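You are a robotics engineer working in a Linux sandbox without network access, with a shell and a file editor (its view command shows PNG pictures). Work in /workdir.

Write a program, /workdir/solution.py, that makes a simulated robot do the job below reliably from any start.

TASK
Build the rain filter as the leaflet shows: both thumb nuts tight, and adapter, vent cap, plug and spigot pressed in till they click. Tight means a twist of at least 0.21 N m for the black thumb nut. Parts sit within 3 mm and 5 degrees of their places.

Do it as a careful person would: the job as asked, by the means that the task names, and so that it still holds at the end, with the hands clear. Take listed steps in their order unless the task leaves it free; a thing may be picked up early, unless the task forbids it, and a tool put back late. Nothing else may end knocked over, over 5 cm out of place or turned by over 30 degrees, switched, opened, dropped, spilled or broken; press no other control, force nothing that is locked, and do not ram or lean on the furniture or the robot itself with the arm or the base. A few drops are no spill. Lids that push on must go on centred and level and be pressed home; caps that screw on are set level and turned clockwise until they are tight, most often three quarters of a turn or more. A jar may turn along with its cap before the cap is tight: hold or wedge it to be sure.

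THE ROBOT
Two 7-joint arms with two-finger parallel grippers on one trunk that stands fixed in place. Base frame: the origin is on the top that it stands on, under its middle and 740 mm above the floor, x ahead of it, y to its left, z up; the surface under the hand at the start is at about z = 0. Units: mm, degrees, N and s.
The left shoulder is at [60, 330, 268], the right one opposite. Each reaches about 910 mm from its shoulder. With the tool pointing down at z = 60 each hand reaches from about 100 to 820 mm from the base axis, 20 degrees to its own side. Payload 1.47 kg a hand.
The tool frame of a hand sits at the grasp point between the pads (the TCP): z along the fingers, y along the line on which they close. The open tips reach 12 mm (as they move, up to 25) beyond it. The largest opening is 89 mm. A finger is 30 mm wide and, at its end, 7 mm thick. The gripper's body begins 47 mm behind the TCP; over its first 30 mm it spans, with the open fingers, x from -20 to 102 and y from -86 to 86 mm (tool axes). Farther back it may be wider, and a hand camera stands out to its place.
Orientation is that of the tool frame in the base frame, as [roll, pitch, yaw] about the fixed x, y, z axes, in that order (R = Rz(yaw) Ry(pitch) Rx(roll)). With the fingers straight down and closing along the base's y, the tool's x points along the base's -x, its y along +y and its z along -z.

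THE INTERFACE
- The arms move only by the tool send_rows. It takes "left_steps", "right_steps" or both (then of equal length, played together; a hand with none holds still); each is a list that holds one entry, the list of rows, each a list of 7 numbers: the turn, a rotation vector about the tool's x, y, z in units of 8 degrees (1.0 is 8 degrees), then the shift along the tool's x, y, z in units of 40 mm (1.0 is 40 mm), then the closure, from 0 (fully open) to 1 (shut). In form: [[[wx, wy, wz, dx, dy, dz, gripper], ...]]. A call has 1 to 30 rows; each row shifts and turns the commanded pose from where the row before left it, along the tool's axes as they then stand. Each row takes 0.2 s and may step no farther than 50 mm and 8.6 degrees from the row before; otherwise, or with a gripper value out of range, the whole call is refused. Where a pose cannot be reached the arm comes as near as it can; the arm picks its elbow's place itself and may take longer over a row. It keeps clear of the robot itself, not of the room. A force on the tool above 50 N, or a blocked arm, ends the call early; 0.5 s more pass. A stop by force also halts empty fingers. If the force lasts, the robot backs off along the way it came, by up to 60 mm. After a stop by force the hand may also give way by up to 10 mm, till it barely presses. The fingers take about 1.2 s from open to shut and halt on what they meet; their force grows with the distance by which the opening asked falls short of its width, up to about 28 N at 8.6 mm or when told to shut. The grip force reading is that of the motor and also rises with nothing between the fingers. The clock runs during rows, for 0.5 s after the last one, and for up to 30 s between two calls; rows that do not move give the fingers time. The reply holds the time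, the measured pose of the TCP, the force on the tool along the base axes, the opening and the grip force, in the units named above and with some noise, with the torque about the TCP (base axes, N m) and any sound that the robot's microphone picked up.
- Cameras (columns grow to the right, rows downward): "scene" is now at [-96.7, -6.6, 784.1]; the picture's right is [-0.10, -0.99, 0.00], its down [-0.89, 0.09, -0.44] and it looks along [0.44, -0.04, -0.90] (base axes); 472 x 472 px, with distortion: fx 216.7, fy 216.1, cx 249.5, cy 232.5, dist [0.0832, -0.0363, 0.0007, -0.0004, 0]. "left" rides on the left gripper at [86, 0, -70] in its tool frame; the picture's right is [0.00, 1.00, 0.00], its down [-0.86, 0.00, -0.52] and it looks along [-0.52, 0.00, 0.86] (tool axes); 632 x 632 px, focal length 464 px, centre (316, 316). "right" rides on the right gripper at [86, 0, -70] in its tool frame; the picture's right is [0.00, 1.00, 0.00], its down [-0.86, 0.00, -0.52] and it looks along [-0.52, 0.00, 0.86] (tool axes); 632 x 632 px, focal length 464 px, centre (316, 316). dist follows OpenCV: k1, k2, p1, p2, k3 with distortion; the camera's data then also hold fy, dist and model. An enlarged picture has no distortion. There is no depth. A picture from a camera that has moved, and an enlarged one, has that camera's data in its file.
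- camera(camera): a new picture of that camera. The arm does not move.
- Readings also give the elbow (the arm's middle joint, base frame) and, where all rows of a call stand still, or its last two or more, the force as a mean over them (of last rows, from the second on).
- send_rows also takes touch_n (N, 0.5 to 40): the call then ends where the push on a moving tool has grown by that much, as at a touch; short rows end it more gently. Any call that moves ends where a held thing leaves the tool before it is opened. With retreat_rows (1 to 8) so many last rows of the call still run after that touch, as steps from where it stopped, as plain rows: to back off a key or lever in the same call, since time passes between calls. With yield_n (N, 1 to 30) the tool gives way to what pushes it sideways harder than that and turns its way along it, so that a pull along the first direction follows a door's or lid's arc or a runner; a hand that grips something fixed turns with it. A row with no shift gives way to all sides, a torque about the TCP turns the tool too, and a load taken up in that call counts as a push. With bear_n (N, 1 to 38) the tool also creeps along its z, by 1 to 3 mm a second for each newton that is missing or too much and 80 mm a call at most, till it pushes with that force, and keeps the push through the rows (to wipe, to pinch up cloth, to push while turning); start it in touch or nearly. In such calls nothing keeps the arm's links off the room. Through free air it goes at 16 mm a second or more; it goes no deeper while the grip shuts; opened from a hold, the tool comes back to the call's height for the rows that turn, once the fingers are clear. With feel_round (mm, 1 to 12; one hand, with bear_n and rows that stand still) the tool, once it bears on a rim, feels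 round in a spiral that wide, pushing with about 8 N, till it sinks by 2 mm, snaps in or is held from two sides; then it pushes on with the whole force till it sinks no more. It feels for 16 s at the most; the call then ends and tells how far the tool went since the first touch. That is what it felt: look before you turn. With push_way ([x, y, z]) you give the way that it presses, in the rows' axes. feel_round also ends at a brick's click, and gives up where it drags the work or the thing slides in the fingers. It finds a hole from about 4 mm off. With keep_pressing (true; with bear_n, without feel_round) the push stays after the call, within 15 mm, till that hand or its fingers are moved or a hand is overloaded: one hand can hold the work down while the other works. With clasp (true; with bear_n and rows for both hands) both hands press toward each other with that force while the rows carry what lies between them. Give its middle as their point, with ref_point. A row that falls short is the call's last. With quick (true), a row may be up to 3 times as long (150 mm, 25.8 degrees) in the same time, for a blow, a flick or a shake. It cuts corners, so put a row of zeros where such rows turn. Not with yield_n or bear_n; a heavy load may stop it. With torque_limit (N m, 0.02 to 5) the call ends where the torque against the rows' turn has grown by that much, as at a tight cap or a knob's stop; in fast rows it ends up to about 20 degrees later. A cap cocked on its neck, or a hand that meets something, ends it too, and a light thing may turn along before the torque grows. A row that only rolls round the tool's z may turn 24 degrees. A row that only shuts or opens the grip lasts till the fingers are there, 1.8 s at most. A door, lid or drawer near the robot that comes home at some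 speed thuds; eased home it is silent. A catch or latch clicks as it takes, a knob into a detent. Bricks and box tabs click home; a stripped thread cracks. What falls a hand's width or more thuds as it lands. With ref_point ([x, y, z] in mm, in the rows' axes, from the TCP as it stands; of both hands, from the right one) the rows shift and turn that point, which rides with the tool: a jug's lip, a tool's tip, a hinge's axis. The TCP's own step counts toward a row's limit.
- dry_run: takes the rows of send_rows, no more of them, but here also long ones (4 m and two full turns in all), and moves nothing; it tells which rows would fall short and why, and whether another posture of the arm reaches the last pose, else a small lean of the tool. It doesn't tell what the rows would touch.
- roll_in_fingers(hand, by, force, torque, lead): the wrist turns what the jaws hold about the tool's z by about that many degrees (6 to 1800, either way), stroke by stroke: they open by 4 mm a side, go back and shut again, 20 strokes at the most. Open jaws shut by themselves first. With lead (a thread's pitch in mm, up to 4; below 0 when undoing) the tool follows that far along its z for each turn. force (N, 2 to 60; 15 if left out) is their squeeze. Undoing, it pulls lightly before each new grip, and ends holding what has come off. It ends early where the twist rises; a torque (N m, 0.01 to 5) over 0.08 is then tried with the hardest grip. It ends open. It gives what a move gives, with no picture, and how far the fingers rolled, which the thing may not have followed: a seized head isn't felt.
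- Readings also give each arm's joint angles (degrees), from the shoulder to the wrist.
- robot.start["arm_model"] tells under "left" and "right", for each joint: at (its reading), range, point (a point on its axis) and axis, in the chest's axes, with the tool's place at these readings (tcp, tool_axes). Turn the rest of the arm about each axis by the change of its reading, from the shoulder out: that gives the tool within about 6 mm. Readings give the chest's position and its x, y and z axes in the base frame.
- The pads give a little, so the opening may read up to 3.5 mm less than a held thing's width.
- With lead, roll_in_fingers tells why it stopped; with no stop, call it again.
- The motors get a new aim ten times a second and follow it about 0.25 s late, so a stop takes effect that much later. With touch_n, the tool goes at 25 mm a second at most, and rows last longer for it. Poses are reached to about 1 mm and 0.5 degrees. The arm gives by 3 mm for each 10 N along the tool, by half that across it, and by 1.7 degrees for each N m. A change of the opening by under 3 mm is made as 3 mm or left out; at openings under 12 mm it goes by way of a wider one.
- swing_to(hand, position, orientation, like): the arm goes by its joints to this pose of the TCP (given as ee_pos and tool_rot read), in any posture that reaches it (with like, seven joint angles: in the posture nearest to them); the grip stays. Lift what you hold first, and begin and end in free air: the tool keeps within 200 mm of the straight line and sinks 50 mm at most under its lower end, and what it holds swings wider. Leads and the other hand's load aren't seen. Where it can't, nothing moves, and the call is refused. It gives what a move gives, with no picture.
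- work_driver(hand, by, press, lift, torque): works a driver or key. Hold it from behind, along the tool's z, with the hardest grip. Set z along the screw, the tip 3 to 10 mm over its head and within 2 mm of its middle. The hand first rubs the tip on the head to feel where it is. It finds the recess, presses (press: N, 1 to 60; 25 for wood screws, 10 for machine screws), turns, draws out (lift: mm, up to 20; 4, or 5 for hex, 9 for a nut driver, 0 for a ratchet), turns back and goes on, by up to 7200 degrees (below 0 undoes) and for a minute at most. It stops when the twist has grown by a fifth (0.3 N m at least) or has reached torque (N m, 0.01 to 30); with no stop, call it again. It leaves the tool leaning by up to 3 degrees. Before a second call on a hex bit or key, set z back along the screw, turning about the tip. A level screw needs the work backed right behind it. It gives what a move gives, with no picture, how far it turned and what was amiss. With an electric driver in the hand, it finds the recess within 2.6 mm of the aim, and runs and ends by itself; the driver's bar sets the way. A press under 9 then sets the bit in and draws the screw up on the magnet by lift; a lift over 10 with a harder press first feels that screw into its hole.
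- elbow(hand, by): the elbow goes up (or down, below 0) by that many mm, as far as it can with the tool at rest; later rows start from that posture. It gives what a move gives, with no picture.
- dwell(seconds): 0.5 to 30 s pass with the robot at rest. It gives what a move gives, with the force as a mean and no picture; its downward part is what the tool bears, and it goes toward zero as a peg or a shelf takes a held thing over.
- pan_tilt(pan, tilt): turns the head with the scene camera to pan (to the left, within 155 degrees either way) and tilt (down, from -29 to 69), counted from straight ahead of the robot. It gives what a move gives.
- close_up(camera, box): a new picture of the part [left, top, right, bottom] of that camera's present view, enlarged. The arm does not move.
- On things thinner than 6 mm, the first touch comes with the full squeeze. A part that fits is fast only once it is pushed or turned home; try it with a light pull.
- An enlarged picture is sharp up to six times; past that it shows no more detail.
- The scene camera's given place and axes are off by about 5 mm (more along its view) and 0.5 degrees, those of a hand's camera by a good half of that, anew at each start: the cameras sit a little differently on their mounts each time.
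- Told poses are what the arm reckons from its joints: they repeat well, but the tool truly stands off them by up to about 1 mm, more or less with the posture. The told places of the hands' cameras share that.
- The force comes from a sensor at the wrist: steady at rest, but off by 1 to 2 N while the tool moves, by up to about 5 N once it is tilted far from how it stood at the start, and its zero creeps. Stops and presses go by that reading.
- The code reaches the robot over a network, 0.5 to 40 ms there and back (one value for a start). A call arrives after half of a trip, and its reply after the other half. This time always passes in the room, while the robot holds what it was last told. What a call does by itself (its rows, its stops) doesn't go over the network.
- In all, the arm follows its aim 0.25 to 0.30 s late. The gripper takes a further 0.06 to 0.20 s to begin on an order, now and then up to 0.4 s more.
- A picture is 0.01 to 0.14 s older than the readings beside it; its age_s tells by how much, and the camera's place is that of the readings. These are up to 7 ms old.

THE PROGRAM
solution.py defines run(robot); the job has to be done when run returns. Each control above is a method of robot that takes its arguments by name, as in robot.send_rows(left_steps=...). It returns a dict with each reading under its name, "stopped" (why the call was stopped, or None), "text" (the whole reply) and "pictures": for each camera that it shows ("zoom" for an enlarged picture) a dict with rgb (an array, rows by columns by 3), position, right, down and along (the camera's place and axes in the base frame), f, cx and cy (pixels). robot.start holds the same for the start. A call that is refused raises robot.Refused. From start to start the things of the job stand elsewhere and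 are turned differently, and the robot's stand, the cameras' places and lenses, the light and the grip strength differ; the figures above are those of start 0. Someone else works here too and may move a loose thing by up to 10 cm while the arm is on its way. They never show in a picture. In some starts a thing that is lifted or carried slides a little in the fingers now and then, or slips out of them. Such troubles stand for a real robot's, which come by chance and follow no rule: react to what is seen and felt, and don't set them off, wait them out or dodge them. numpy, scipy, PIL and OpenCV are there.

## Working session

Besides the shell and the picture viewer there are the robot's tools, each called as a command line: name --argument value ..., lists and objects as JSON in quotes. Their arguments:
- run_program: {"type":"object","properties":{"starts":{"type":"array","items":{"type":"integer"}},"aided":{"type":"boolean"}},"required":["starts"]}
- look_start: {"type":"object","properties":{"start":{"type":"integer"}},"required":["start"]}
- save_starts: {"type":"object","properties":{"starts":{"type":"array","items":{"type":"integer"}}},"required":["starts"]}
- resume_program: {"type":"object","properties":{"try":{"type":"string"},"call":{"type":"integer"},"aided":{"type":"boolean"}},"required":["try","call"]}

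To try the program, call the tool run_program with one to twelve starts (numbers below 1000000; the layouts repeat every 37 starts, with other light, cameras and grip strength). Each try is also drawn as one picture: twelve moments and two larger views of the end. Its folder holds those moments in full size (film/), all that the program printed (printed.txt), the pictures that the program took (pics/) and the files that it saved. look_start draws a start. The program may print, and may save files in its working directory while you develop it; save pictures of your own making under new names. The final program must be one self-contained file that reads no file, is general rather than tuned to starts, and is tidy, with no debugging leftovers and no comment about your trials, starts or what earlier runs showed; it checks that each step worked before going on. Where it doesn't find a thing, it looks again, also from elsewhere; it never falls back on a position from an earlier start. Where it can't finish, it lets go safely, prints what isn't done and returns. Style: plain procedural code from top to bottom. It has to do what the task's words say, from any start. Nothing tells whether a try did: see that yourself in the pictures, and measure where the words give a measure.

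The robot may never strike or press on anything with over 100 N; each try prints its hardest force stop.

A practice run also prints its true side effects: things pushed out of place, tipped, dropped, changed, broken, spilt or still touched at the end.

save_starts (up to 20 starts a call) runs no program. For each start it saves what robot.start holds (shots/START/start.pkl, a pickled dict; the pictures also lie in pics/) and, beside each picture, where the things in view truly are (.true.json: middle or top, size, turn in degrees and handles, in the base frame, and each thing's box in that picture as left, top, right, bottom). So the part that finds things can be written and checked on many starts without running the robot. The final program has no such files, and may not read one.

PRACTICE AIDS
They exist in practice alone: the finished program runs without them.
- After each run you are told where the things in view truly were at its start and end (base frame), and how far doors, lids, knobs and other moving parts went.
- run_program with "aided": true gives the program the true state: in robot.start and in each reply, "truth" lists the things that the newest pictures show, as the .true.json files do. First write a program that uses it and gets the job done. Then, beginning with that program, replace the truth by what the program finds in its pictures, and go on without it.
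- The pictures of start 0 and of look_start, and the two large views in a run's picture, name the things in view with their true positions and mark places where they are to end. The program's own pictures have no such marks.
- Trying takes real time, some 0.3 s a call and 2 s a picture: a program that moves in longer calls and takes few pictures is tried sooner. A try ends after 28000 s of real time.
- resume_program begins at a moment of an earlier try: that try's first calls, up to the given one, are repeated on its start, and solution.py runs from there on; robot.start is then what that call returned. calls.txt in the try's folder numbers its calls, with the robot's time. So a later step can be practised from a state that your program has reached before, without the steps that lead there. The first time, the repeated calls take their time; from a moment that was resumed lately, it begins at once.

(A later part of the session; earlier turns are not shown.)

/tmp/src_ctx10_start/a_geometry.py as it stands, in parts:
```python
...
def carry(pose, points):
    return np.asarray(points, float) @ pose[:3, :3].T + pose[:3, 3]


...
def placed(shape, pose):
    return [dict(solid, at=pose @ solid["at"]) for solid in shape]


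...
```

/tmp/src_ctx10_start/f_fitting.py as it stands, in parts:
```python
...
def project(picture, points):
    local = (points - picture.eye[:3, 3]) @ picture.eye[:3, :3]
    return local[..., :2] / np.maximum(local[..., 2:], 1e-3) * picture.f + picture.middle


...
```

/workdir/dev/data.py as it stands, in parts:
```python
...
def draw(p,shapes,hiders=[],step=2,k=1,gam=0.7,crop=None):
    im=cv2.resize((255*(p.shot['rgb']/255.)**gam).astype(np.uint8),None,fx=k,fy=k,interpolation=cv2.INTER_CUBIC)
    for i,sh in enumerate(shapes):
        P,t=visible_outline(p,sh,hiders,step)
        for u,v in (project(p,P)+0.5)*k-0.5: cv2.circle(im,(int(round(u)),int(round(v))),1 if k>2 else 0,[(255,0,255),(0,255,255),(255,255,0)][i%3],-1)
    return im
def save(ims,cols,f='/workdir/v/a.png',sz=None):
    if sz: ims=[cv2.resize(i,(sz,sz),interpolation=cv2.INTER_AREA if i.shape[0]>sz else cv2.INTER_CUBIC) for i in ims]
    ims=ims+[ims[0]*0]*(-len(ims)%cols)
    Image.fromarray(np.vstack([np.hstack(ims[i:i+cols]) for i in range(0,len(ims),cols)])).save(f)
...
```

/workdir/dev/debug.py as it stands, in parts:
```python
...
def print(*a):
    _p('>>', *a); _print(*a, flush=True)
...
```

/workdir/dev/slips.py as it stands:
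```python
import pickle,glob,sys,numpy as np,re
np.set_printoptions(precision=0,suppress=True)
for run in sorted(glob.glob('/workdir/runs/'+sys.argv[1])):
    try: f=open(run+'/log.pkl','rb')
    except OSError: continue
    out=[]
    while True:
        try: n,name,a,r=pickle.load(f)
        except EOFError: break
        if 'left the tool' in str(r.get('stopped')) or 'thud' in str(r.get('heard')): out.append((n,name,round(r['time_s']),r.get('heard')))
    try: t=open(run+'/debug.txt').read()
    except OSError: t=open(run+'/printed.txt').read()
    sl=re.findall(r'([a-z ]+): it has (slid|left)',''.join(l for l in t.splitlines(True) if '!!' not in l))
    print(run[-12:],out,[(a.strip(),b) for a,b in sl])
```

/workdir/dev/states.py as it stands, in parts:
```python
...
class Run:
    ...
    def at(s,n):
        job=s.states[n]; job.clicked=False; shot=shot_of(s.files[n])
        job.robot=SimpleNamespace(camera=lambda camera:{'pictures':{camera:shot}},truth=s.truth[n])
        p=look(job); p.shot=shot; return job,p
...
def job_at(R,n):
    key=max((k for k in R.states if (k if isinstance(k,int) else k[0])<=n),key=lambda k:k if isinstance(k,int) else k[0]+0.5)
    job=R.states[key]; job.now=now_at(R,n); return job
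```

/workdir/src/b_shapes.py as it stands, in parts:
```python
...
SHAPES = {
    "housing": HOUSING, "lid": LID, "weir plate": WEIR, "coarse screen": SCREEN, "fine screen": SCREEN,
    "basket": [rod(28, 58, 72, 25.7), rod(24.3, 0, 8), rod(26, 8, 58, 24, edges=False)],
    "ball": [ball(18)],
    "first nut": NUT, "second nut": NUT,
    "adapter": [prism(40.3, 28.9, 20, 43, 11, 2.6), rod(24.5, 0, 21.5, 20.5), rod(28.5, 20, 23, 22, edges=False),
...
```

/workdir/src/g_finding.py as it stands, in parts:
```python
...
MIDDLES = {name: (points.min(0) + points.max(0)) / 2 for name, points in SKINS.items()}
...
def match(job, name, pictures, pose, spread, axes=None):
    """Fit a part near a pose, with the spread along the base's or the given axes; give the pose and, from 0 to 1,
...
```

```bash
cd /workdir; OMP_NUM_THREADS=1 python3 dev/slips.py '02[1468]_*' | grep -v "\[\] \[\]" | cut -c1-420; ls -d runs/02[1468]_* | wc -l
```

```text
s/021_start0 [(519, 'send_rows', 793, None)] []
/021_start19 [(510, 'send_rows', 749, None)] []
s/021_start2 [] [('fine screen', 'slid')]
/021_start21 [] [('coarse screen', 'slid')]
/021_start25 [(513, 'send_rows', 784, None)] []
/021_start27 [(492, 'send_rows', 752, None)] [('adapter', 'slid')]
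/021_start33 [(493, 'send_rows', 743, None)] []
/021_start34 [(498, 'send_rows', 746, None)] [('spigot', 'slid')]
/024_start37 [(500, 'send_rows', 776, None)] [('coarse screen', 'slid')]
/024_start41 [] [('ball', 'slid')]
/024_start47 [(477, 'send_rows', 721, None)] []
/024_start53 [(134, 'send_rows', 179, None)] [('basket', 'slid'), ('first nut', 'slid')]
/024_start64 [] [('weir plate', 'slid'), ('vent cap', 'slid')]
/024_start71 [(472, 'send_rows', 714, None)] []
/026_start50 [] [('weir plate', 'slid'), ('vent cap', 'slid')]
/026_start52 [(888, 'send_rows', 1494, None)] [('weir plate', 'slid')]
/026_start55 [(478, 'send_rows', 752, 'thud')] [('fine screen', 'slid'), ('fine screen', 'slid')]
/026_start57 [] [('weir plate', 'slid'), ('coarse screen', 'slid'), ('coarse screen', 'slid')]
/026_start59 [] [('weir plate', 'slid')]
/026_start60 [(537, 'send_rows', 844, 'thud')] []
/026_start65 [(133, 'send_rows', 180, None)] [('fine screen', 'slid'), ('lid', 'slid')]
/026_start66 [(1504, 'send_rows', 2653, None)] []
/028_start50 [(486, 'swing_to', 774, None)] [('fine screen', 'slid'), ('vent cap', 'slid'), ('vent cap', 'slid')]
/028_start54 [(503, 'send_rows', 780, None)] []
/028_start55 [(467, 'swing_to', 744, None)] [('weir plate', 'slid'), ('fine screen', 'slid')]
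/028_start59 [(494, 'send_rows', 744, None)] []
/028_start60 [] [('fine screen', 'slid')]
/028_start61 [] [('ball', 'slid')]
/028_start65 [(203, 'send_rows', 284, None)] [('weir plate', 'slid')]
/028_start67 [(507, 'send_rows', 785, None)] []
/028_start68 [] [('first nut', 'slid')]
48
```

```bash
cd /workdir; for r in 029_start69 029_start72; do echo $r; awk '/DROP basket/,/RESULT basket/' runs/$r/debug.txt | grep -v "!!" | cut -c1-150 | head -32; done
```

```text
029_start69
[92 155s] DROP basket from [257.8 116.9 108.4]
[95 158s] >> basket: forced drop
[96 160s]   search basket
[109 176s]   find basket n=4 0.00 54.0s NONE
[137 237s]   find basket n=9 0.00 52.4s NONE
[150 282s]   find basket n=4 0.00 50.4s NONE
[163 327s]   find basket n=4 0.00 47.3s NONE
[198 402s]   find basket n=9 0.30 59.1s at [261.3  34.3  47.1] err [0.3 1.3 0.1] tilt 86/86
[198 402s] >> basket: no hand can take it
[198 402s]   search basket
[210 445s]   find basket n=4 0.00 49.4s NONE
[238 507s]   find basket n=9 0.00 54.2s NONE
[250 550s]   find basket n=4 0.00 44.2s NONE
[262 591s]   find basket n=4 0.00 24.2s NONE
[292 649s]   find basket n=9 0.36 49.1s at [261.2  34.3  47.3] err [0.2 1.3 0.3] tilt 87/86
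[292 649s] >> basket: no hand can take it
[292 649s]   search basket
[304 692s]   find basket n=4 0.00 46.2s NONE
[332 753s]   find basket n=9 0.00 52.4s NONE
[344 795s]   find basket n=4 0.00 42.8s NONE
[356 836s]   find basket n=4 0.00 31.8s NONE
[356 836s] RESULT basket FAILED _Spent() 261 707
029_start72
[87 134s] DROP basket from [253.   28.4 171.3]
[90 138s] >> basket: forced drop
[91 139s]   search basket
[103 155s]   find basket n=4 0.00 46.7s NONE
[131 212s]   find basket n=9 0.00 39.4s NONE
[146 260s]   find basket n=4 0.53 41.5s at [252.8 201.   27.3] err [ 0.8 -0.   0.3] tilt 87/86
[146 260s]   plan basket left lean -115 span 49.5 open 72 cost 14.0 staged True 3.9s
[158 310s]   find basket n=1 0.53 0.1s at [252.3 199.9  27.9] err [ 0.3 -1.1  0.9] tilt 90/86
[162 313s]   find basket n=2 0.48 0.2s at [252.4 199.6  27.9] err [ 0.4 -1.4  0.9] tilt 90/86
[166 318s]   feel short 0.5 F [-0.1 -0.5 -0.1] 
[169 322s]   took w=49.2 at [252.4 199.8  97.3] err [-0.6 -2.2  2.3] tilt 90/87
[171 323s] >> basket: it has slid in the fingers
[171 323s] >> basket: this grip does not suit its place
[173 326s]   hold [0.3 0.1 0. ] at [252.5 199.9  65.8] err [ 0.5  0.9 -2.2] tilt 90/81
[175 328s]   hold [0.4 0.1 0. ] at [252.4 199.8  42.9] err [ 0.4  0.8 -2.1] tilt 90/81
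[177 332s]   feel short 2.3 F [-0.5 -0.6  0.4] 
[179 335s]   plan basket left lean -115 span 49.5 open 72 cost 13.1 staged True 3.8s
[182 341s]   find basket n=1 0.54 0.1s at [251.4 198.   27.9] err [-0.6 -1.   0.9] tilt 90/86
[184 342s]   find basket n=2 0.55 0.2s at [251.  199.8  26.9] err [-1.   0.8 -0.1] tilt 88/86
[189 348s]   feel short 0.4 F [-0.1 -0.5 -0.5] 
[192 351s]   took w=50.0 at [251.8 197.6  96.6] err [-0.2 -2.4  0.6] tilt 90/87
[194 353s]   hold [0.3 2.6 1.4] at [241.1 100.9  63.2] err [-0.9 -1.1  1.2] tilt 88/85
[196 355s]   hold [0.4 0.1 0. ] at [239.4  99.6  41.8] err [-0.6 -1.4  0.8] tilt 87/85
[202 363s]   feel short 4.1 F [-0.7 -0.5  0.5] 
[204 365s]   plan basket right lean -50 span 56 open 69 cost 22.6 staged False 2.7s
[217 391s]   find basket n=1 0.53 0.1s at [241.5 101.3  25.4] err [ 0.5  0.3 -1.6] tilt 86/86
[219 392s]   find basket n=2 0.53 0.3s at [242.  101.1  25.5] err [ 1.   0.1 -1.5] tilt 86/86
[224 399s]   feel short -0.1 F [ 0.2  0.3 -0.4] 
[227 402s] >> basket: the hand was stopped: stopped in row 5 (right hand): the held thing left the tool; the commanded pose is now the measured one
[228 403s]   search basket
[240 418s]   find basket n=4 0.00 50.2s NONE
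[270 484s]   find basket n=9 0.00 50.9s NONE
```

```bash
cd /workdir; for r in 029_start69 029_start72; do for p in coarse fine; do echo $r $p; awk "/DROP $p/,/RESULT $p/" runs/$r/debug.txt | grep -v "!!" | cut -c1-150 | head -16; done; done
```

```text
029_start69 coarse
[673 1305s] DROP coarse screen from [364.8 258.8  78.9]
[676 1308s] >> coarse screen: forced drop
[677 1310s]   search coarse screen
[691 1331s]   find coarse screen n=4 0.92 0.9s at [364.  258.7  44.2] err [0.  0.7 0.2] tilt 0/0
[691 1331s]   plan coarse screen left lean 0 span 6 open 28 cost 2.7 staged False 0.1s
[695 1336s]   find coarse screen n=1 0.87 0.3s at [363.8 258.5  44. ] err [-0.2  0.5  0. ] tilt 0/0
[697 1338s]   find coarse screen n=2 0.77 0.7s at [363.7 258.4  44. ] err [-0.3  0.4  0. ] tilt 0/0
[698 1341s]   feel short -0.4 F [1.2 0.2 1. ] 
[701 1344s]   took w=6.0 at [363.2 258.7 114.9] err [-0.8  0.7 -0.1] tilt 0/0
[704 1348s]   hold [0.5 0.2 0.1] at [259.3  30.2 156.2] err [-0.7  0.2  0.2] tilt 0/1
[704 1348s]   housing 0.79 [259.8  40.6   0. ] -0.24
[707 1350s]   hold [0.5 0.1 0.1] at [260.   30.6 137.8] err [ 0.   0.6 -0.2] tilt 0/0
[707 1350s]   housing 0.76 [259.9  40.7   0. ] -0.26
[717 1362s]   feel short 0.1 F [1.1 0.1 0.7] 
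[718 1364s]   feel short 56.1 F [1.1 0.2 1.4] 
[718 1364s] >> coarse screen: it does not go in
029_start69 fine
[961 1674s] DROP fine screen from [375.8 225.5 118.3]
[964 1677s] >> fine screen: forced drop
[965 1679s]   search fine screen
[979 1701s]   find fine screen n=4 0.63 9.5s at [365.  226.3  36.1] err [-0.   0.3  0.1] tilt 0/0
[979 1701s]   plan fine screen left lean 0 span 6 open 28 cost 2.7 staged False 0.1s
[983 1714s]   find fine screen n=1 0.80 0.3s at [364.2 226.   35.9] err [-0.8 -0.  -0.1] tilt 0/0
[987 1718s]   find fine screen n=2 0.70 0.8s at [363.9 226.   36. ] err [-1.1 -0.   0. ] tilt 0/0
[989 1722s]   feel short -0.0 F [ 1.6 -0.4  0.6] 
[992 1725s]   took w=6.0 at [364.1 225.9 106.2] err [-0.9 -0.1  0.2] tilt 0/0
[996 1730s] >> fine screen: it has left the fingers
[1000 1736s]   search fine screen
[1012 1749s]   find fine screen n=4 0.54 8.3s at [259.7  78.8  64.9] err [-0.3  0.8 -0.1] tilt 96/96
[1012 1749s]   plan fine screen left lean 0 span 6 open 13 cost 11.9 staged True 4.2s
[1016 1766s]   find fine screen n=1 0.41 8.7s at [259.2  78.7  64.9] err [-0.8  0.7 -0.1] tilt 96/95
[1020 1780s] >> fine screen: the hand fell short
[1023 1784s]   plan fine screen left lean 0 span 6 open 13 cost 12.6 staged True 4.8s
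029_start72 coarse
[471 832s] DROP coarse screen from [ 285.3 -140.2  126.2]
[474 835s] >> coarse screen: forced drop
[475 836s]   search coarse screen
[487 850s]   find coarse screen n=4 0.44 64.1s at [ 259.9 -182.5   93.9] err [-0.1  0.5 -2.1] tilt 90/90
[487 850s] >> coarse screen: no hand can take it
[487 850s]   search coarse screen
[500 895s]   find coarse screen n=4 0.46 28.6s at [ 250.4 -149.6   64. ] err [ -9.6  33.4 -32. ] tilt 90/90
[500 895s] >> coarse screen: no hand can take it
[500 895s]   search coarse screen
[513 941s]   find coarse screen n=4 0.51 9.4s at [ 260.1 -182.3   95.4] err [ 0.1  0.7 -0.6] tilt 90/90
[513 941s]   plan coarse screen right lean -12 span 72 open 89 cost 16.5 staged True 15.9s
[526 987s]   find coarse screen n=1 0.63 0.2s at [ 259.7 -182.6   95.4] err [-0.3  0.4 -0.6] tilt 90/90
[531 992s]   find coarse screen n=2 0.60 0.6s at [ 259.7 -182.6   95.6] err [-0.3  0.4 -0.4] tilt 90/90
[531 992s] >> coarse screen: it lies otherwise than it seemed to
[532 994s]   plan coarse screen right lean -25 span 72 open 89 cost 22.2 staged True 14.5s
[535 1010s]   find coarse screen n=1 0.68 0.2s at [ 259.3 -182.6   95.7] err [-0.7  0.4 -0.3] tilt 90/90
029_start72 fine
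[683 1289s] DROP fine screen from [369.1  33.8 103.3]
[686 1292s] >> fine screen: forced drop
[687 1294s]   search fine screen
[700 1312s]   find fine screen n=4 0.53 8.7s at [333.6  -3.5   6.6] err [-0.4  0.5 -1.4] tilt 96/93
[700 1312s] >> fine screen: no hand can take it
[700 1312s]   search fine screen
[712 1336s]   find fine screen n=4 0.52 10.3s at [333.4  -3.2   6.8] err [-0.6  0.8 -1.2] tilt 94/93
[712 1336s] >> fine screen: no hand can take it
[712 1336s]   search fine screen
[725 1366s]   find fine screen n=4 0.56 9.1s at [333.8  -3.6   7.4] err [-0.2  0.4 -0.6] tilt 96/93
[725 1366s] >> fine screen: no hand can take it
[725 1366s]   search fine screen
[738 1394s]   find fine screen n=4 0.54 9.1s at [333.8  -3.4   6.8] err [-0.2  0.6 -1.2] tilt 92/93
[738 1394s] >> fine screen: no hand can take it
[738 1394s]   search fine screen
[751 1422s]   find fine screen n=4 0.52 8.4s at [333.9  -3.4   6.7] err [-0.1  0.6 -1.3] tilt 87/93
```

```bash
cd /workdir; for c in "024_start53 134" "026_start65 133" "028_start50 486" "028_start55 467" "028_start65 203" "026_start52 888" "026_start66 1504"; do set -- $c; echo "== $1 $2"; python3 - <<EOF
import re
n=$2
L=[l for l in open('runs/$1/debug.txt') if re.match(r'\[(\d+)',l) and n-6<=int(re.match(r'\[(\d+)',l).group(1))<=n+30 and '!!' not in l]
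print(''.join(l[:150].rstrip()+'\n' for l in L[:9]),end='')
EOF
done
```

```text
== 024_start53 134
[131 176s]   feel short -0.0 F [-0.4  0.3 -0.1]
[134 179s] >> weir plate: the hand was stopped: stopped in row 5 (left hand): the held thing left the tool; the commanded pose is now the measured one
[135 181s]   search weir plate
[141 188s]   find weir plate n=2 0.65 0.3s at [364.3 699.7  44. ] err [ 0.3 -0.3  0. ] tilt 0/0
[141 188s]   plan weir plate left lean 0 span 6 open 28 cost 4.6 staged False 0.4s
[145 193s]   find weir plate n=1 0.64 0.1s at [364.7 699.6  44. ] err [ 0.7 -0.4  0. ] tilt 0/0
[147 194s]   find weir plate n=2 0.61 0.2s at [364.8 699.7  44. ] err [ 0.8 -0.3 -0. ] tilt 0/0
[152 201s]   feel short -0.8 F [0.1 0.3 0. ]
[155 204s]   took w=6.1 at [364.7 698.8 114.2] err [-0.3 -0.2  0.2] tilt 1/0
== 026_start65 133
[128 173s]   find weir plate n=2 0.66 0.2s at [363.9 200.1  43.9] err [-1.1  0.1 -0.1] tilt 0/0
[130 177s]   feel short -0.4 F [ 0.5  0.2 -0.1]
[133 180s] >> weir plate: the hand was stopped: stopped in row 5 (right hand): the held thing left the tool; the commanded pose is now the measured on
[134 181s]   search weir plate
[141 190s]   find weir plate n=2 0.68 0.3s at [363.5 199.5  43.9] err [-2.5 -0.5 -0.1] tilt 0/0
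[141 190s]   plan weir plate right lean 0 span 6 open 28 cost 3.6 staged False 0.2s
[146 198s]   find weir plate n=1 0.58 0.1s at [363.5 200.3  43.9] err [-2.5  0.3 -0.1] tilt 0/0
[148 200s]   find weir plate n=2 0.63 0.2s at [363.8 200.4  43.9] err [-2.2  0.4 -0.1] tilt 1/0
[153 206s]   feel short 0.1 F [ 0.2  0.1 -0.1]
== 028_start50 486
[482 770s]   feel short 0.2 F [-0.4  0.4  0. ]
[485 773s]   took w=23.7 at [ 185.9 -277.9   79.4] err [ 0.9  1.1 -0.6] tilt 1/0
[486 774s] >> vent cap: the left arm was stopped: stopped (left hand): the held thing left the tool; the commanded pose is now the measured one
[487 776s]   search vent cap
[493 785s]   find vent cap n=2 0.72 5.7s at [ 206.  -105.9   11.9] err [-0.   2.1 -0.1] tilt 90/90
[493 785s]   plan vent cap left lean 0 span 19 open 41 cost 10.6 staged True 24.7s
[497 820s]   find vent cap n=1 0.86 0.1s at [ 205.8 -106.7   11.9] err [-0.2  1.3 -0.1] tilt 90/90
[499 821s]   find vent cap n=2 0.86 0.3s at [ 205.7 -106.7   11.9] err [-0.3  1.3 -0.1] tilt 90/90
[503 827s]   feel short -0.5 F [-0.2  0.5 -0.1]
== 028_start55 467
[463 738s]   feel short 0.5 F [ 0.3 -0.1  0.8]
[466 742s]   took w=58.0 at [ 14.1 141.2  90.5] err [ 0.1  0.2 -0.5] tilt 0/0
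[467 744s] >> adapter: the right arm was stopped: stopped (right hand): the held thing left the tool; the commanded pose is now the measured one
[468 745s]   search adapter
[477 758s]   find adapter n=2 0.00 47.0s NONE
[483 796s]   find adapter n=3 0.00 61.3s NONE
[486 829s]   find adapter n=4 0.00 56.1s NONE
== 028_start65 203
[200 281s]   feel short -0.5 F [ 0.3 -0.2 -0.2]
[203 284s] >> fine screen: the hand was stopped: stopped in row 5 (right hand): the held thing left the tool; the commanded pose is now the measured o
[204 286s]   search fine screen
[210 294s]   find fine screen n=2 0.88 0.3s at [363.3 241.5  43.9] err [-1.7 -0.5 -0.1] tilt 0/0
[210 294s]   plan fine screen right lean 0 span 6 open 28 cost 3.2 staged False 0.3s
[216 300s]   find fine screen n=1 0.83 0.1s at [363.5 242.   43.9] err [-1.5 -0.  -0.1] tilt 0/0
[218 302s]   find fine screen n=2 0.83 0.2s at [363.5 242.1  43.9] err [-1.5  0.1 -0.1] tilt 0/0
[223 308s]   feel short 0.6 F [ 0.5 -0.1 -0.3]
[226 312s]   took w=6.1 at [362.9 242.  114.1] err [-2.1 -0.   0.1] tilt 1/0
== 026_start52 888
[882 1487s]   find second nut n=2 0.56 0.3s at [260.5 -97.4 108. ] err [ 0.5  0.6 -0. ] tilt 0/0
[885 1491s]   feel short -0.9 F [ 0.2 -0.1  0.2]
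[888 1494s] >> second nut: the hand was stopped: stopped in row 4 (left hand): the held thing left the tool; the commanded pose is now the measured on
[890 1496s]   search second nut
[896 1504s]   find second nut n=2 0.00 4.6s NONE
[899 1512s]   find second nut n=3 0.00 6.1s NONE
[903 1522s]   find second nut n=4 0.00 5.4s NONE
== 026_start66 1504
[1498 2646s]   find second nut n=2 0.53 0.4s at [259.9 -97.8 108. ] err [-0.1  0.2  0. ] tilt 0/0
[1501 2650s]   feel short -0.8 F [-1.1 -0.1  0.5]
[1504 2653s] >> second nut: the hand was stopped: stopped in row 4 (left hand): the held thing left the tool; the commanded pose is now the measured o
[1506 2655s]   search second nut
[1512 2663s]   find second nut n=2 0.00 6.9s NONE
[1515 2673s]   find second nut n=3 0.00 9.1s NONE
[1518 2686s]   find second nut n=4 0.00 10.4s NONE
```

```bash
cd /workdir; cat > dev/t63.py <<'EOF'
exec(open('/workdir/dev/states.py').read())
R=Run('029_start72'); ns=[n for n in R.states if isinstance(n,int) and 130<n<165]; print(ns)
ims=[]
pose=job_at(R,158).places['basket']
for n in ns[-6:]:
    job,p=R.at(n); u,v=project(p,carry(pose,MIDDLES['basket'])).astype(int); r=int(70*p.f/np.linalg.norm(p.eye[:3,3]-pose[:3,3]))
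    im=draw(p,[placed(SHAPES['basket'],pose)],k=3,step=4); im=np.pad(im,((900,900),(900,900),(0,0)))
    ims.append(im[900+3*(v-r):900+3*(v+r),900+3*(u-r):900+3*(u+r)]); print(n,match(job,'basket',[p],pose,(1,1,1,2,2,2))[1])
save(ims,3,sz=420)
EOF
OMP_NUM_THREADS=1 python3 dev/t63.py
```

```text
[131, 136, 139, 143, 146, 158, 162]
136 0.6460499412337379
139 0.6333431814414479
143 0.5500295136879293
146 0.6036704653287074
158 0.5517317981418296
162 0.46513212014695915
```

View /workdir/v/a.png

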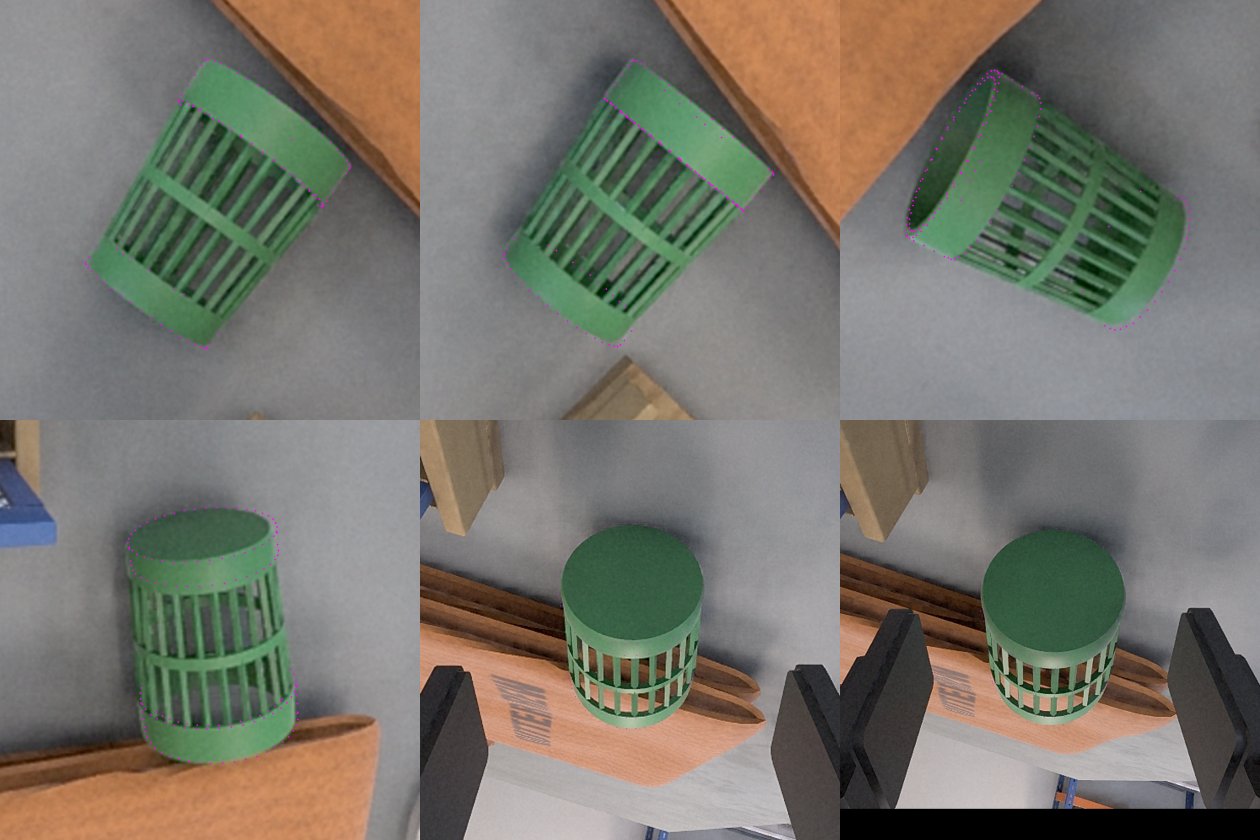

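```bash
cd /workdir; awk 'length>120{print FILENAME":"FNR": "$0}' src/*.py; grep -n "job.score" src/*.py; python3 -m pyflakes --version; python3 - <<'EOF'
import ast,re,glob
s=''.join(open(f).read() for f in sorted(glob.glob('/workdir/src/*.py')))
t=ast.parse(s)
names=[n.name for n in t.body if isinstance(n,(ast.FunctionDef,ast.ClassDef))]
for n in t.body:
    if isinstance(n,ast.Assign):
        for x in ast.walk(n.targets[0]):
            if isinstance(x,ast.Name): names.append(x.id)
print([n for n in set(names) if len(re.findall(r'\b'+n+r'\b',s))<2])
EOF
```

```text
src/b_shapes.py:13: # In the leaflet's order: what takes the part, its pose there at the first touch, how deep it goes in, from how far it comes.
src/b_shapes.py:26:            rod(30, 0, 30, 27.7, at=shift(y=BASKET_Y), edges="top"), rod(23.55, 0, 46, 21.2, at=shift(y=BALL_Y), edges="top"),
src/b_shapes.py:45:                 prism(40, 28.6, 20, 23, 11, 6, edges=False), *[block((side * 22, side * 36), (-24, 24), (20, 23), edges=False) for side in (-1, 1)]],
src/b_shapes.py:49:     "rack": [prism(52, 65, -20, 8, edges="top"), *[block((side * 45, side * 52), (-60, 60), (8, 30), edges="top") for side in (-1, 1)],
src/b_shapes.py:92:     knuckle = np.array([np.interp(opening, (0, 45, 89), (51, 70, 86)), np.interp(opening, (0, 45, 89), (-37, -49, -66))])
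src/b_shapes.py:100:                    block((-8, 8), (0, side * 12), (0, np.hypot(*link)), edges=False) | dict(at=at @ shift(0, side * 6, np.hypot(*link) / 2))]
src/b_shapes.py:117:                           [(a * half_x, b * half_y) for a in (-1, 1) for b in (-1, 1)] if not solid["corner"] else np.zeros((0, 2))])
src/b_shapes.py:120:             layers = [np.c_[ring * np.cos(a), np.full(len(ring), half_z * np.sin(a))] for a in np.linspace(-1.5, 1.5, 9)]
src/c_arm.py:17:         step[:, :3, :3] += np.sin(change[:, k, None, None]) * cross + (1 - np.cos(change[:, k, None, None])) * (cross @ cross)
src/c_arm.py:34:                tool=frame(start[hand + "_ee_pos"], Rotation.from_euler("xyz", start[hand + "_tool_rot"], degrees=True).as_matrix()))
src/c_arm.py:94:     twist = Rotation.from_matrix(poses[:, :3, :3] @ (links @ arm["tool"])[:, :3, :3].transpose(0, 2, 1)).as_quat(canonical=True)
src/d_moves.py:27:     return frame(job.now[hand + "_ee_pos"], Rotation.from_euler("xyz", job.now[hand + "_tool_rot"], degrees=True).as_matrix())
src/d_moves.py:74:     """The room that the arm needs. Plans for a part that is not yet held leave more, as it may come to sit a little off."""
src/d_moves.py:83:     angles, arrived = solve_angles(arm, np.tile(poses, (3, 1, 1)), seeds, pull=np.repeat([[0.15], [0.0], [0.0]], len(poses), 0))
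src/d_moves.py:134:         return np.minimum(link_room(arm, angles, obstacles), clearance(obstacles, carry_each(tool_poses(arm, angles), points)))
src/d_moves.py:147:     near = [shift(z=height) @ end_poses for height in (35, 70, 130, 220)] + [end_poses @ shift(z=-back) for back in (40, 90)]
src/e_grips.py:16:     return [SimpleNamespace(span=span, lean=lean, cost=cost + abs(abs(lean) - upright) / 12 + rank * 0.8 + abs(side) / 3,
src/e_grips.py:17:                             pose=shift(z=height) @ across @ turn(x=180) @ turn(y=lean) @ shift(side, 0, depth - tip_reach(span)))
src/e_grips.py:44:     **dict.fromkeys(NUTS, grips_at(10, 29.4, LEANS, (6, 3, 0), SIDES) + grips_at(6, 29.4, FROM_BELOW, (3,), SIDES) + end_grips(0, 16)),
src/e_grips.py:47:     "vent cap": grips_at(9, 24, LEANS, (5, 2, -1), SIDES) + grips_at(5, 24, FROM_BELOW, (2,), (-4, 4)) + end_grips(0, 19),
src/e_grips.py:71:         free = clearance(others, carry_each(poses[fits], np.vstack([points, points[::3] - (0, 0, 20), points[::3] - (0, 0, 45)])), enough=8)
src/f_fitting.py:6:     """A picture with its brightness evened out, the camera's pose and the shape of the robot's parts that may be in it."""
src/f_fitting.py:27:     points, tangents = outline(shape, eye, step or max(np.linalg.norm(shape[0]["at"][:3, 3] - eye) * 5 / picture.f, 1.2))
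src/f_fitting.py:77:     return offsets[best] + np.clip(0.25 * (a - c) / np.minimum(a - 2 * b + c, -1e-9), -0.3, 0.3), belief(ridges[rows, best])
src/f_fitting.py:86:             traced, outlines = pose, [(picture, *visible_outline(picture, placed(shape, pose), hiders)) for picture, shape, hiders in sights]
src/f_fitting.py:98:                 weight = counts * sure / (1 + ((offsets - slopes @ step) / (reach * 0.3)) ** 2) * min(0.5, 60 / len(sure))
src/f_fitting.py:99:                 step = np.linalg.solve((slopes.T * weight) @ slopes + np.diag(spread ** -2.0), (slopes.T * weight) @ offsets - gone / spread ** 2)
src/g_finding.py:30: REST_WAYS = {"basket": [(UPRIGHT, 1), (turn(y=87), 24), (UPSIDE_DOWN, 1)], "ball": [(UPRIGHT, 1)], "lid": [(UPRIGHT, 60)],
src/g_finding.py:43:     off = np.hypot(logs[..., 0] - logs[..., 1] - red, logs[..., 1] - logs[..., 2] - blue) / (0.16 + 0.27 * np.hypot(red, blue))
src/g_finding.py:59:     held = placed(SHAPES[job.held.name], tool(job, job.working) @ job.held.pose) if job.held and job.held.name not in names else []
src/g_finding.py:65:     return in_picture(picture, project(picture, points)) & in_sight(points, picture.eye[:3, 3], hiders(job, picture, name))
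src/g_finding.py:137:         rays = np.c_[(2 * np.c_[columns, rows][best] - picture.middle) / picture.f, np.ones(len(best))] @ picture.eye[:3, :3].T
src/g_finding.py:141:     spots = spots[(np.abs(spots[:, 0] - 290) < 350) & (distance(about, spots) > 3) & (distance(flat, spots - (height - 1) * UP) > 0)
src/g_finding.py:146:     values = np.array([sample(blob, project(picture, spots)[None] / 2)[0] for picture, blob in zip(pictures, blobs)]) * seen
src/g_finding.py:180:     return np.mean([layers[way, rim[1], rim[0]] * rim_seen, layers[8, patch[1], patch[0]] * patch_seen, rim_seen, patch_seen], axis=2)
src/g_finding.py:184:     """By narrowing random tries, the poses near a spot, leaning in any way, that best suit the colours and edges there."""
src/g_finding.py:191:     gaps, seen = distance(room(job, without=[name, "verge"]), grid), [shown(job, picture, name, grid) for picture in pictures]
src/g_finding.py:193:     images = [[*edge_images(picture) * ndimage.maximum_filter(colour, 7), colour] for picture, colour in zip(pictures, colours)]
src/g_finding.py:201:             sums += agreement(picture, np.array([cv2.GaussianBlur(layer, (0, 0), blur) for layer in layers]), visible[cells], spread)
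src/g_finding.py:207:             order = order[np.linalg.norm(spread[order, :6] - spread[order[0], :6], axis=2).max(1) > size * (0.1 + 0.15 * scatter)]
src/g_finding.py:211:         places, turns = places[parents] + size / 10 * noise[:, :3], Rotation.from_rotvec(0.25 * noise[:, 3:]) * turns[parents]
src/g_finding.py:262:         best = max(best, rate(job, name, pictures, flipped, max(best.gain - 0.07, -0.05)), key=lambda found: found.worth)
src/g_finding.py:270:     """Note where, within reach of a place, the outline of a big thing lies on the pictures' edges; tell whether it does."""
src/h_looking.py:17:              for link, radius, place in zip(arm["ball_link"], arm["ball_radius"], link_balls(arm, posture(job, side))[0]) if link < 4]
src/h_looking.py:18:     return picture_from(snap(job), tool(job, hand) @ job.mounts[hand], placed(finger_shape(width(job, hand)), tool(job, hand)) + links)
src/h_looking.py:26:         sights.append((picture_from(snap(job), job.mounts[hand], []), pad_shape(width(job, hand)), finger_shape(width(job, hand))[1::4]))
src/h_looking.py:28:     pose, share = max((fit(sights, shift(*rough[:2, 3], along), (2, 2, 2, 0.3, 0.3, 0.3), 16) for along in range(-15, 16, 3)),
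src/h_looking.py:36:     """Bring a camera to look at a point, from above or tilted toward a bearing if it can; give its picture in a list."""
src/h_looking.py:84:     job.places.update(stand=shift(z=-STAND_TOP) @ job.places["lid"], neighbours=job.places["housing"], verge=job.places["housing"])
src/i_steps.py:205:     """Goals on the bench, with room round them and not far from the housing, where a part can be set down in these ways."""
src/i_steps.py:207:     spots = spots[distance(room(job, without=[name])[len(BENCH):], spots + 10 * UP) > np.ptp(SKINS[name], axis=0).max() / 2 + 35]
src/i_steps.py:226:         if plan_move(job, name, takes_of(job, name, goal.pose, suiting), seat) and (plan := plan_move(job, name, takes, goal)):
src/i_steps.py:280:         for picture in [look(job)] if bearing is None else view(job, job.places[name][:3, 3], 260, tilt=20, bearing=bearing):
src/i_steps.py:299:                             pose=shift(z=height + 5) @ turn(z=spin) @ turn(x=180) @ turn(y=lean) @ shift(14.5 * np.sign(lean), 0, -tip_reach(opening)))
src/i_steps.py:348:     free = (link_room(arm, angles, obstacles) > 5) & (clearance(obstacles, carry_each(tool_poses(arm, angles), skin(hand_shape(OPEN)[8:], 14))) > 5)
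src/i_steps.py:460:     job = SimpleNamespace(robot=robot, now=start, arms={hand: describe_arm(start, hand) for hand in HANDS}, working="right",
src/i_steps.py:461:                           openings=dict.fromkeys(HANDS, OPEN), mounts={}, calibrated=set(), places={}, held=None, seated=[],
src/i_steps.py:462:                           chance=np.random.default_rng(0), clicked=False, way_back=None, tried=None, failures=[], last_seen={}, misses={name: [] for name in SEATS},
src/g_finding.py:263:    job.score = best.worth if best else 0
src/g_finding.py:275:    job.score = share
src/i_steps.py:111:    job.score = np.round([score, moved, turned], 2)
src/i_steps.py:123:    job.score = share
src/i_steps.py:285:            job.score = score, moved, turned
['heading']
python3.13: No module named pyflakes
```

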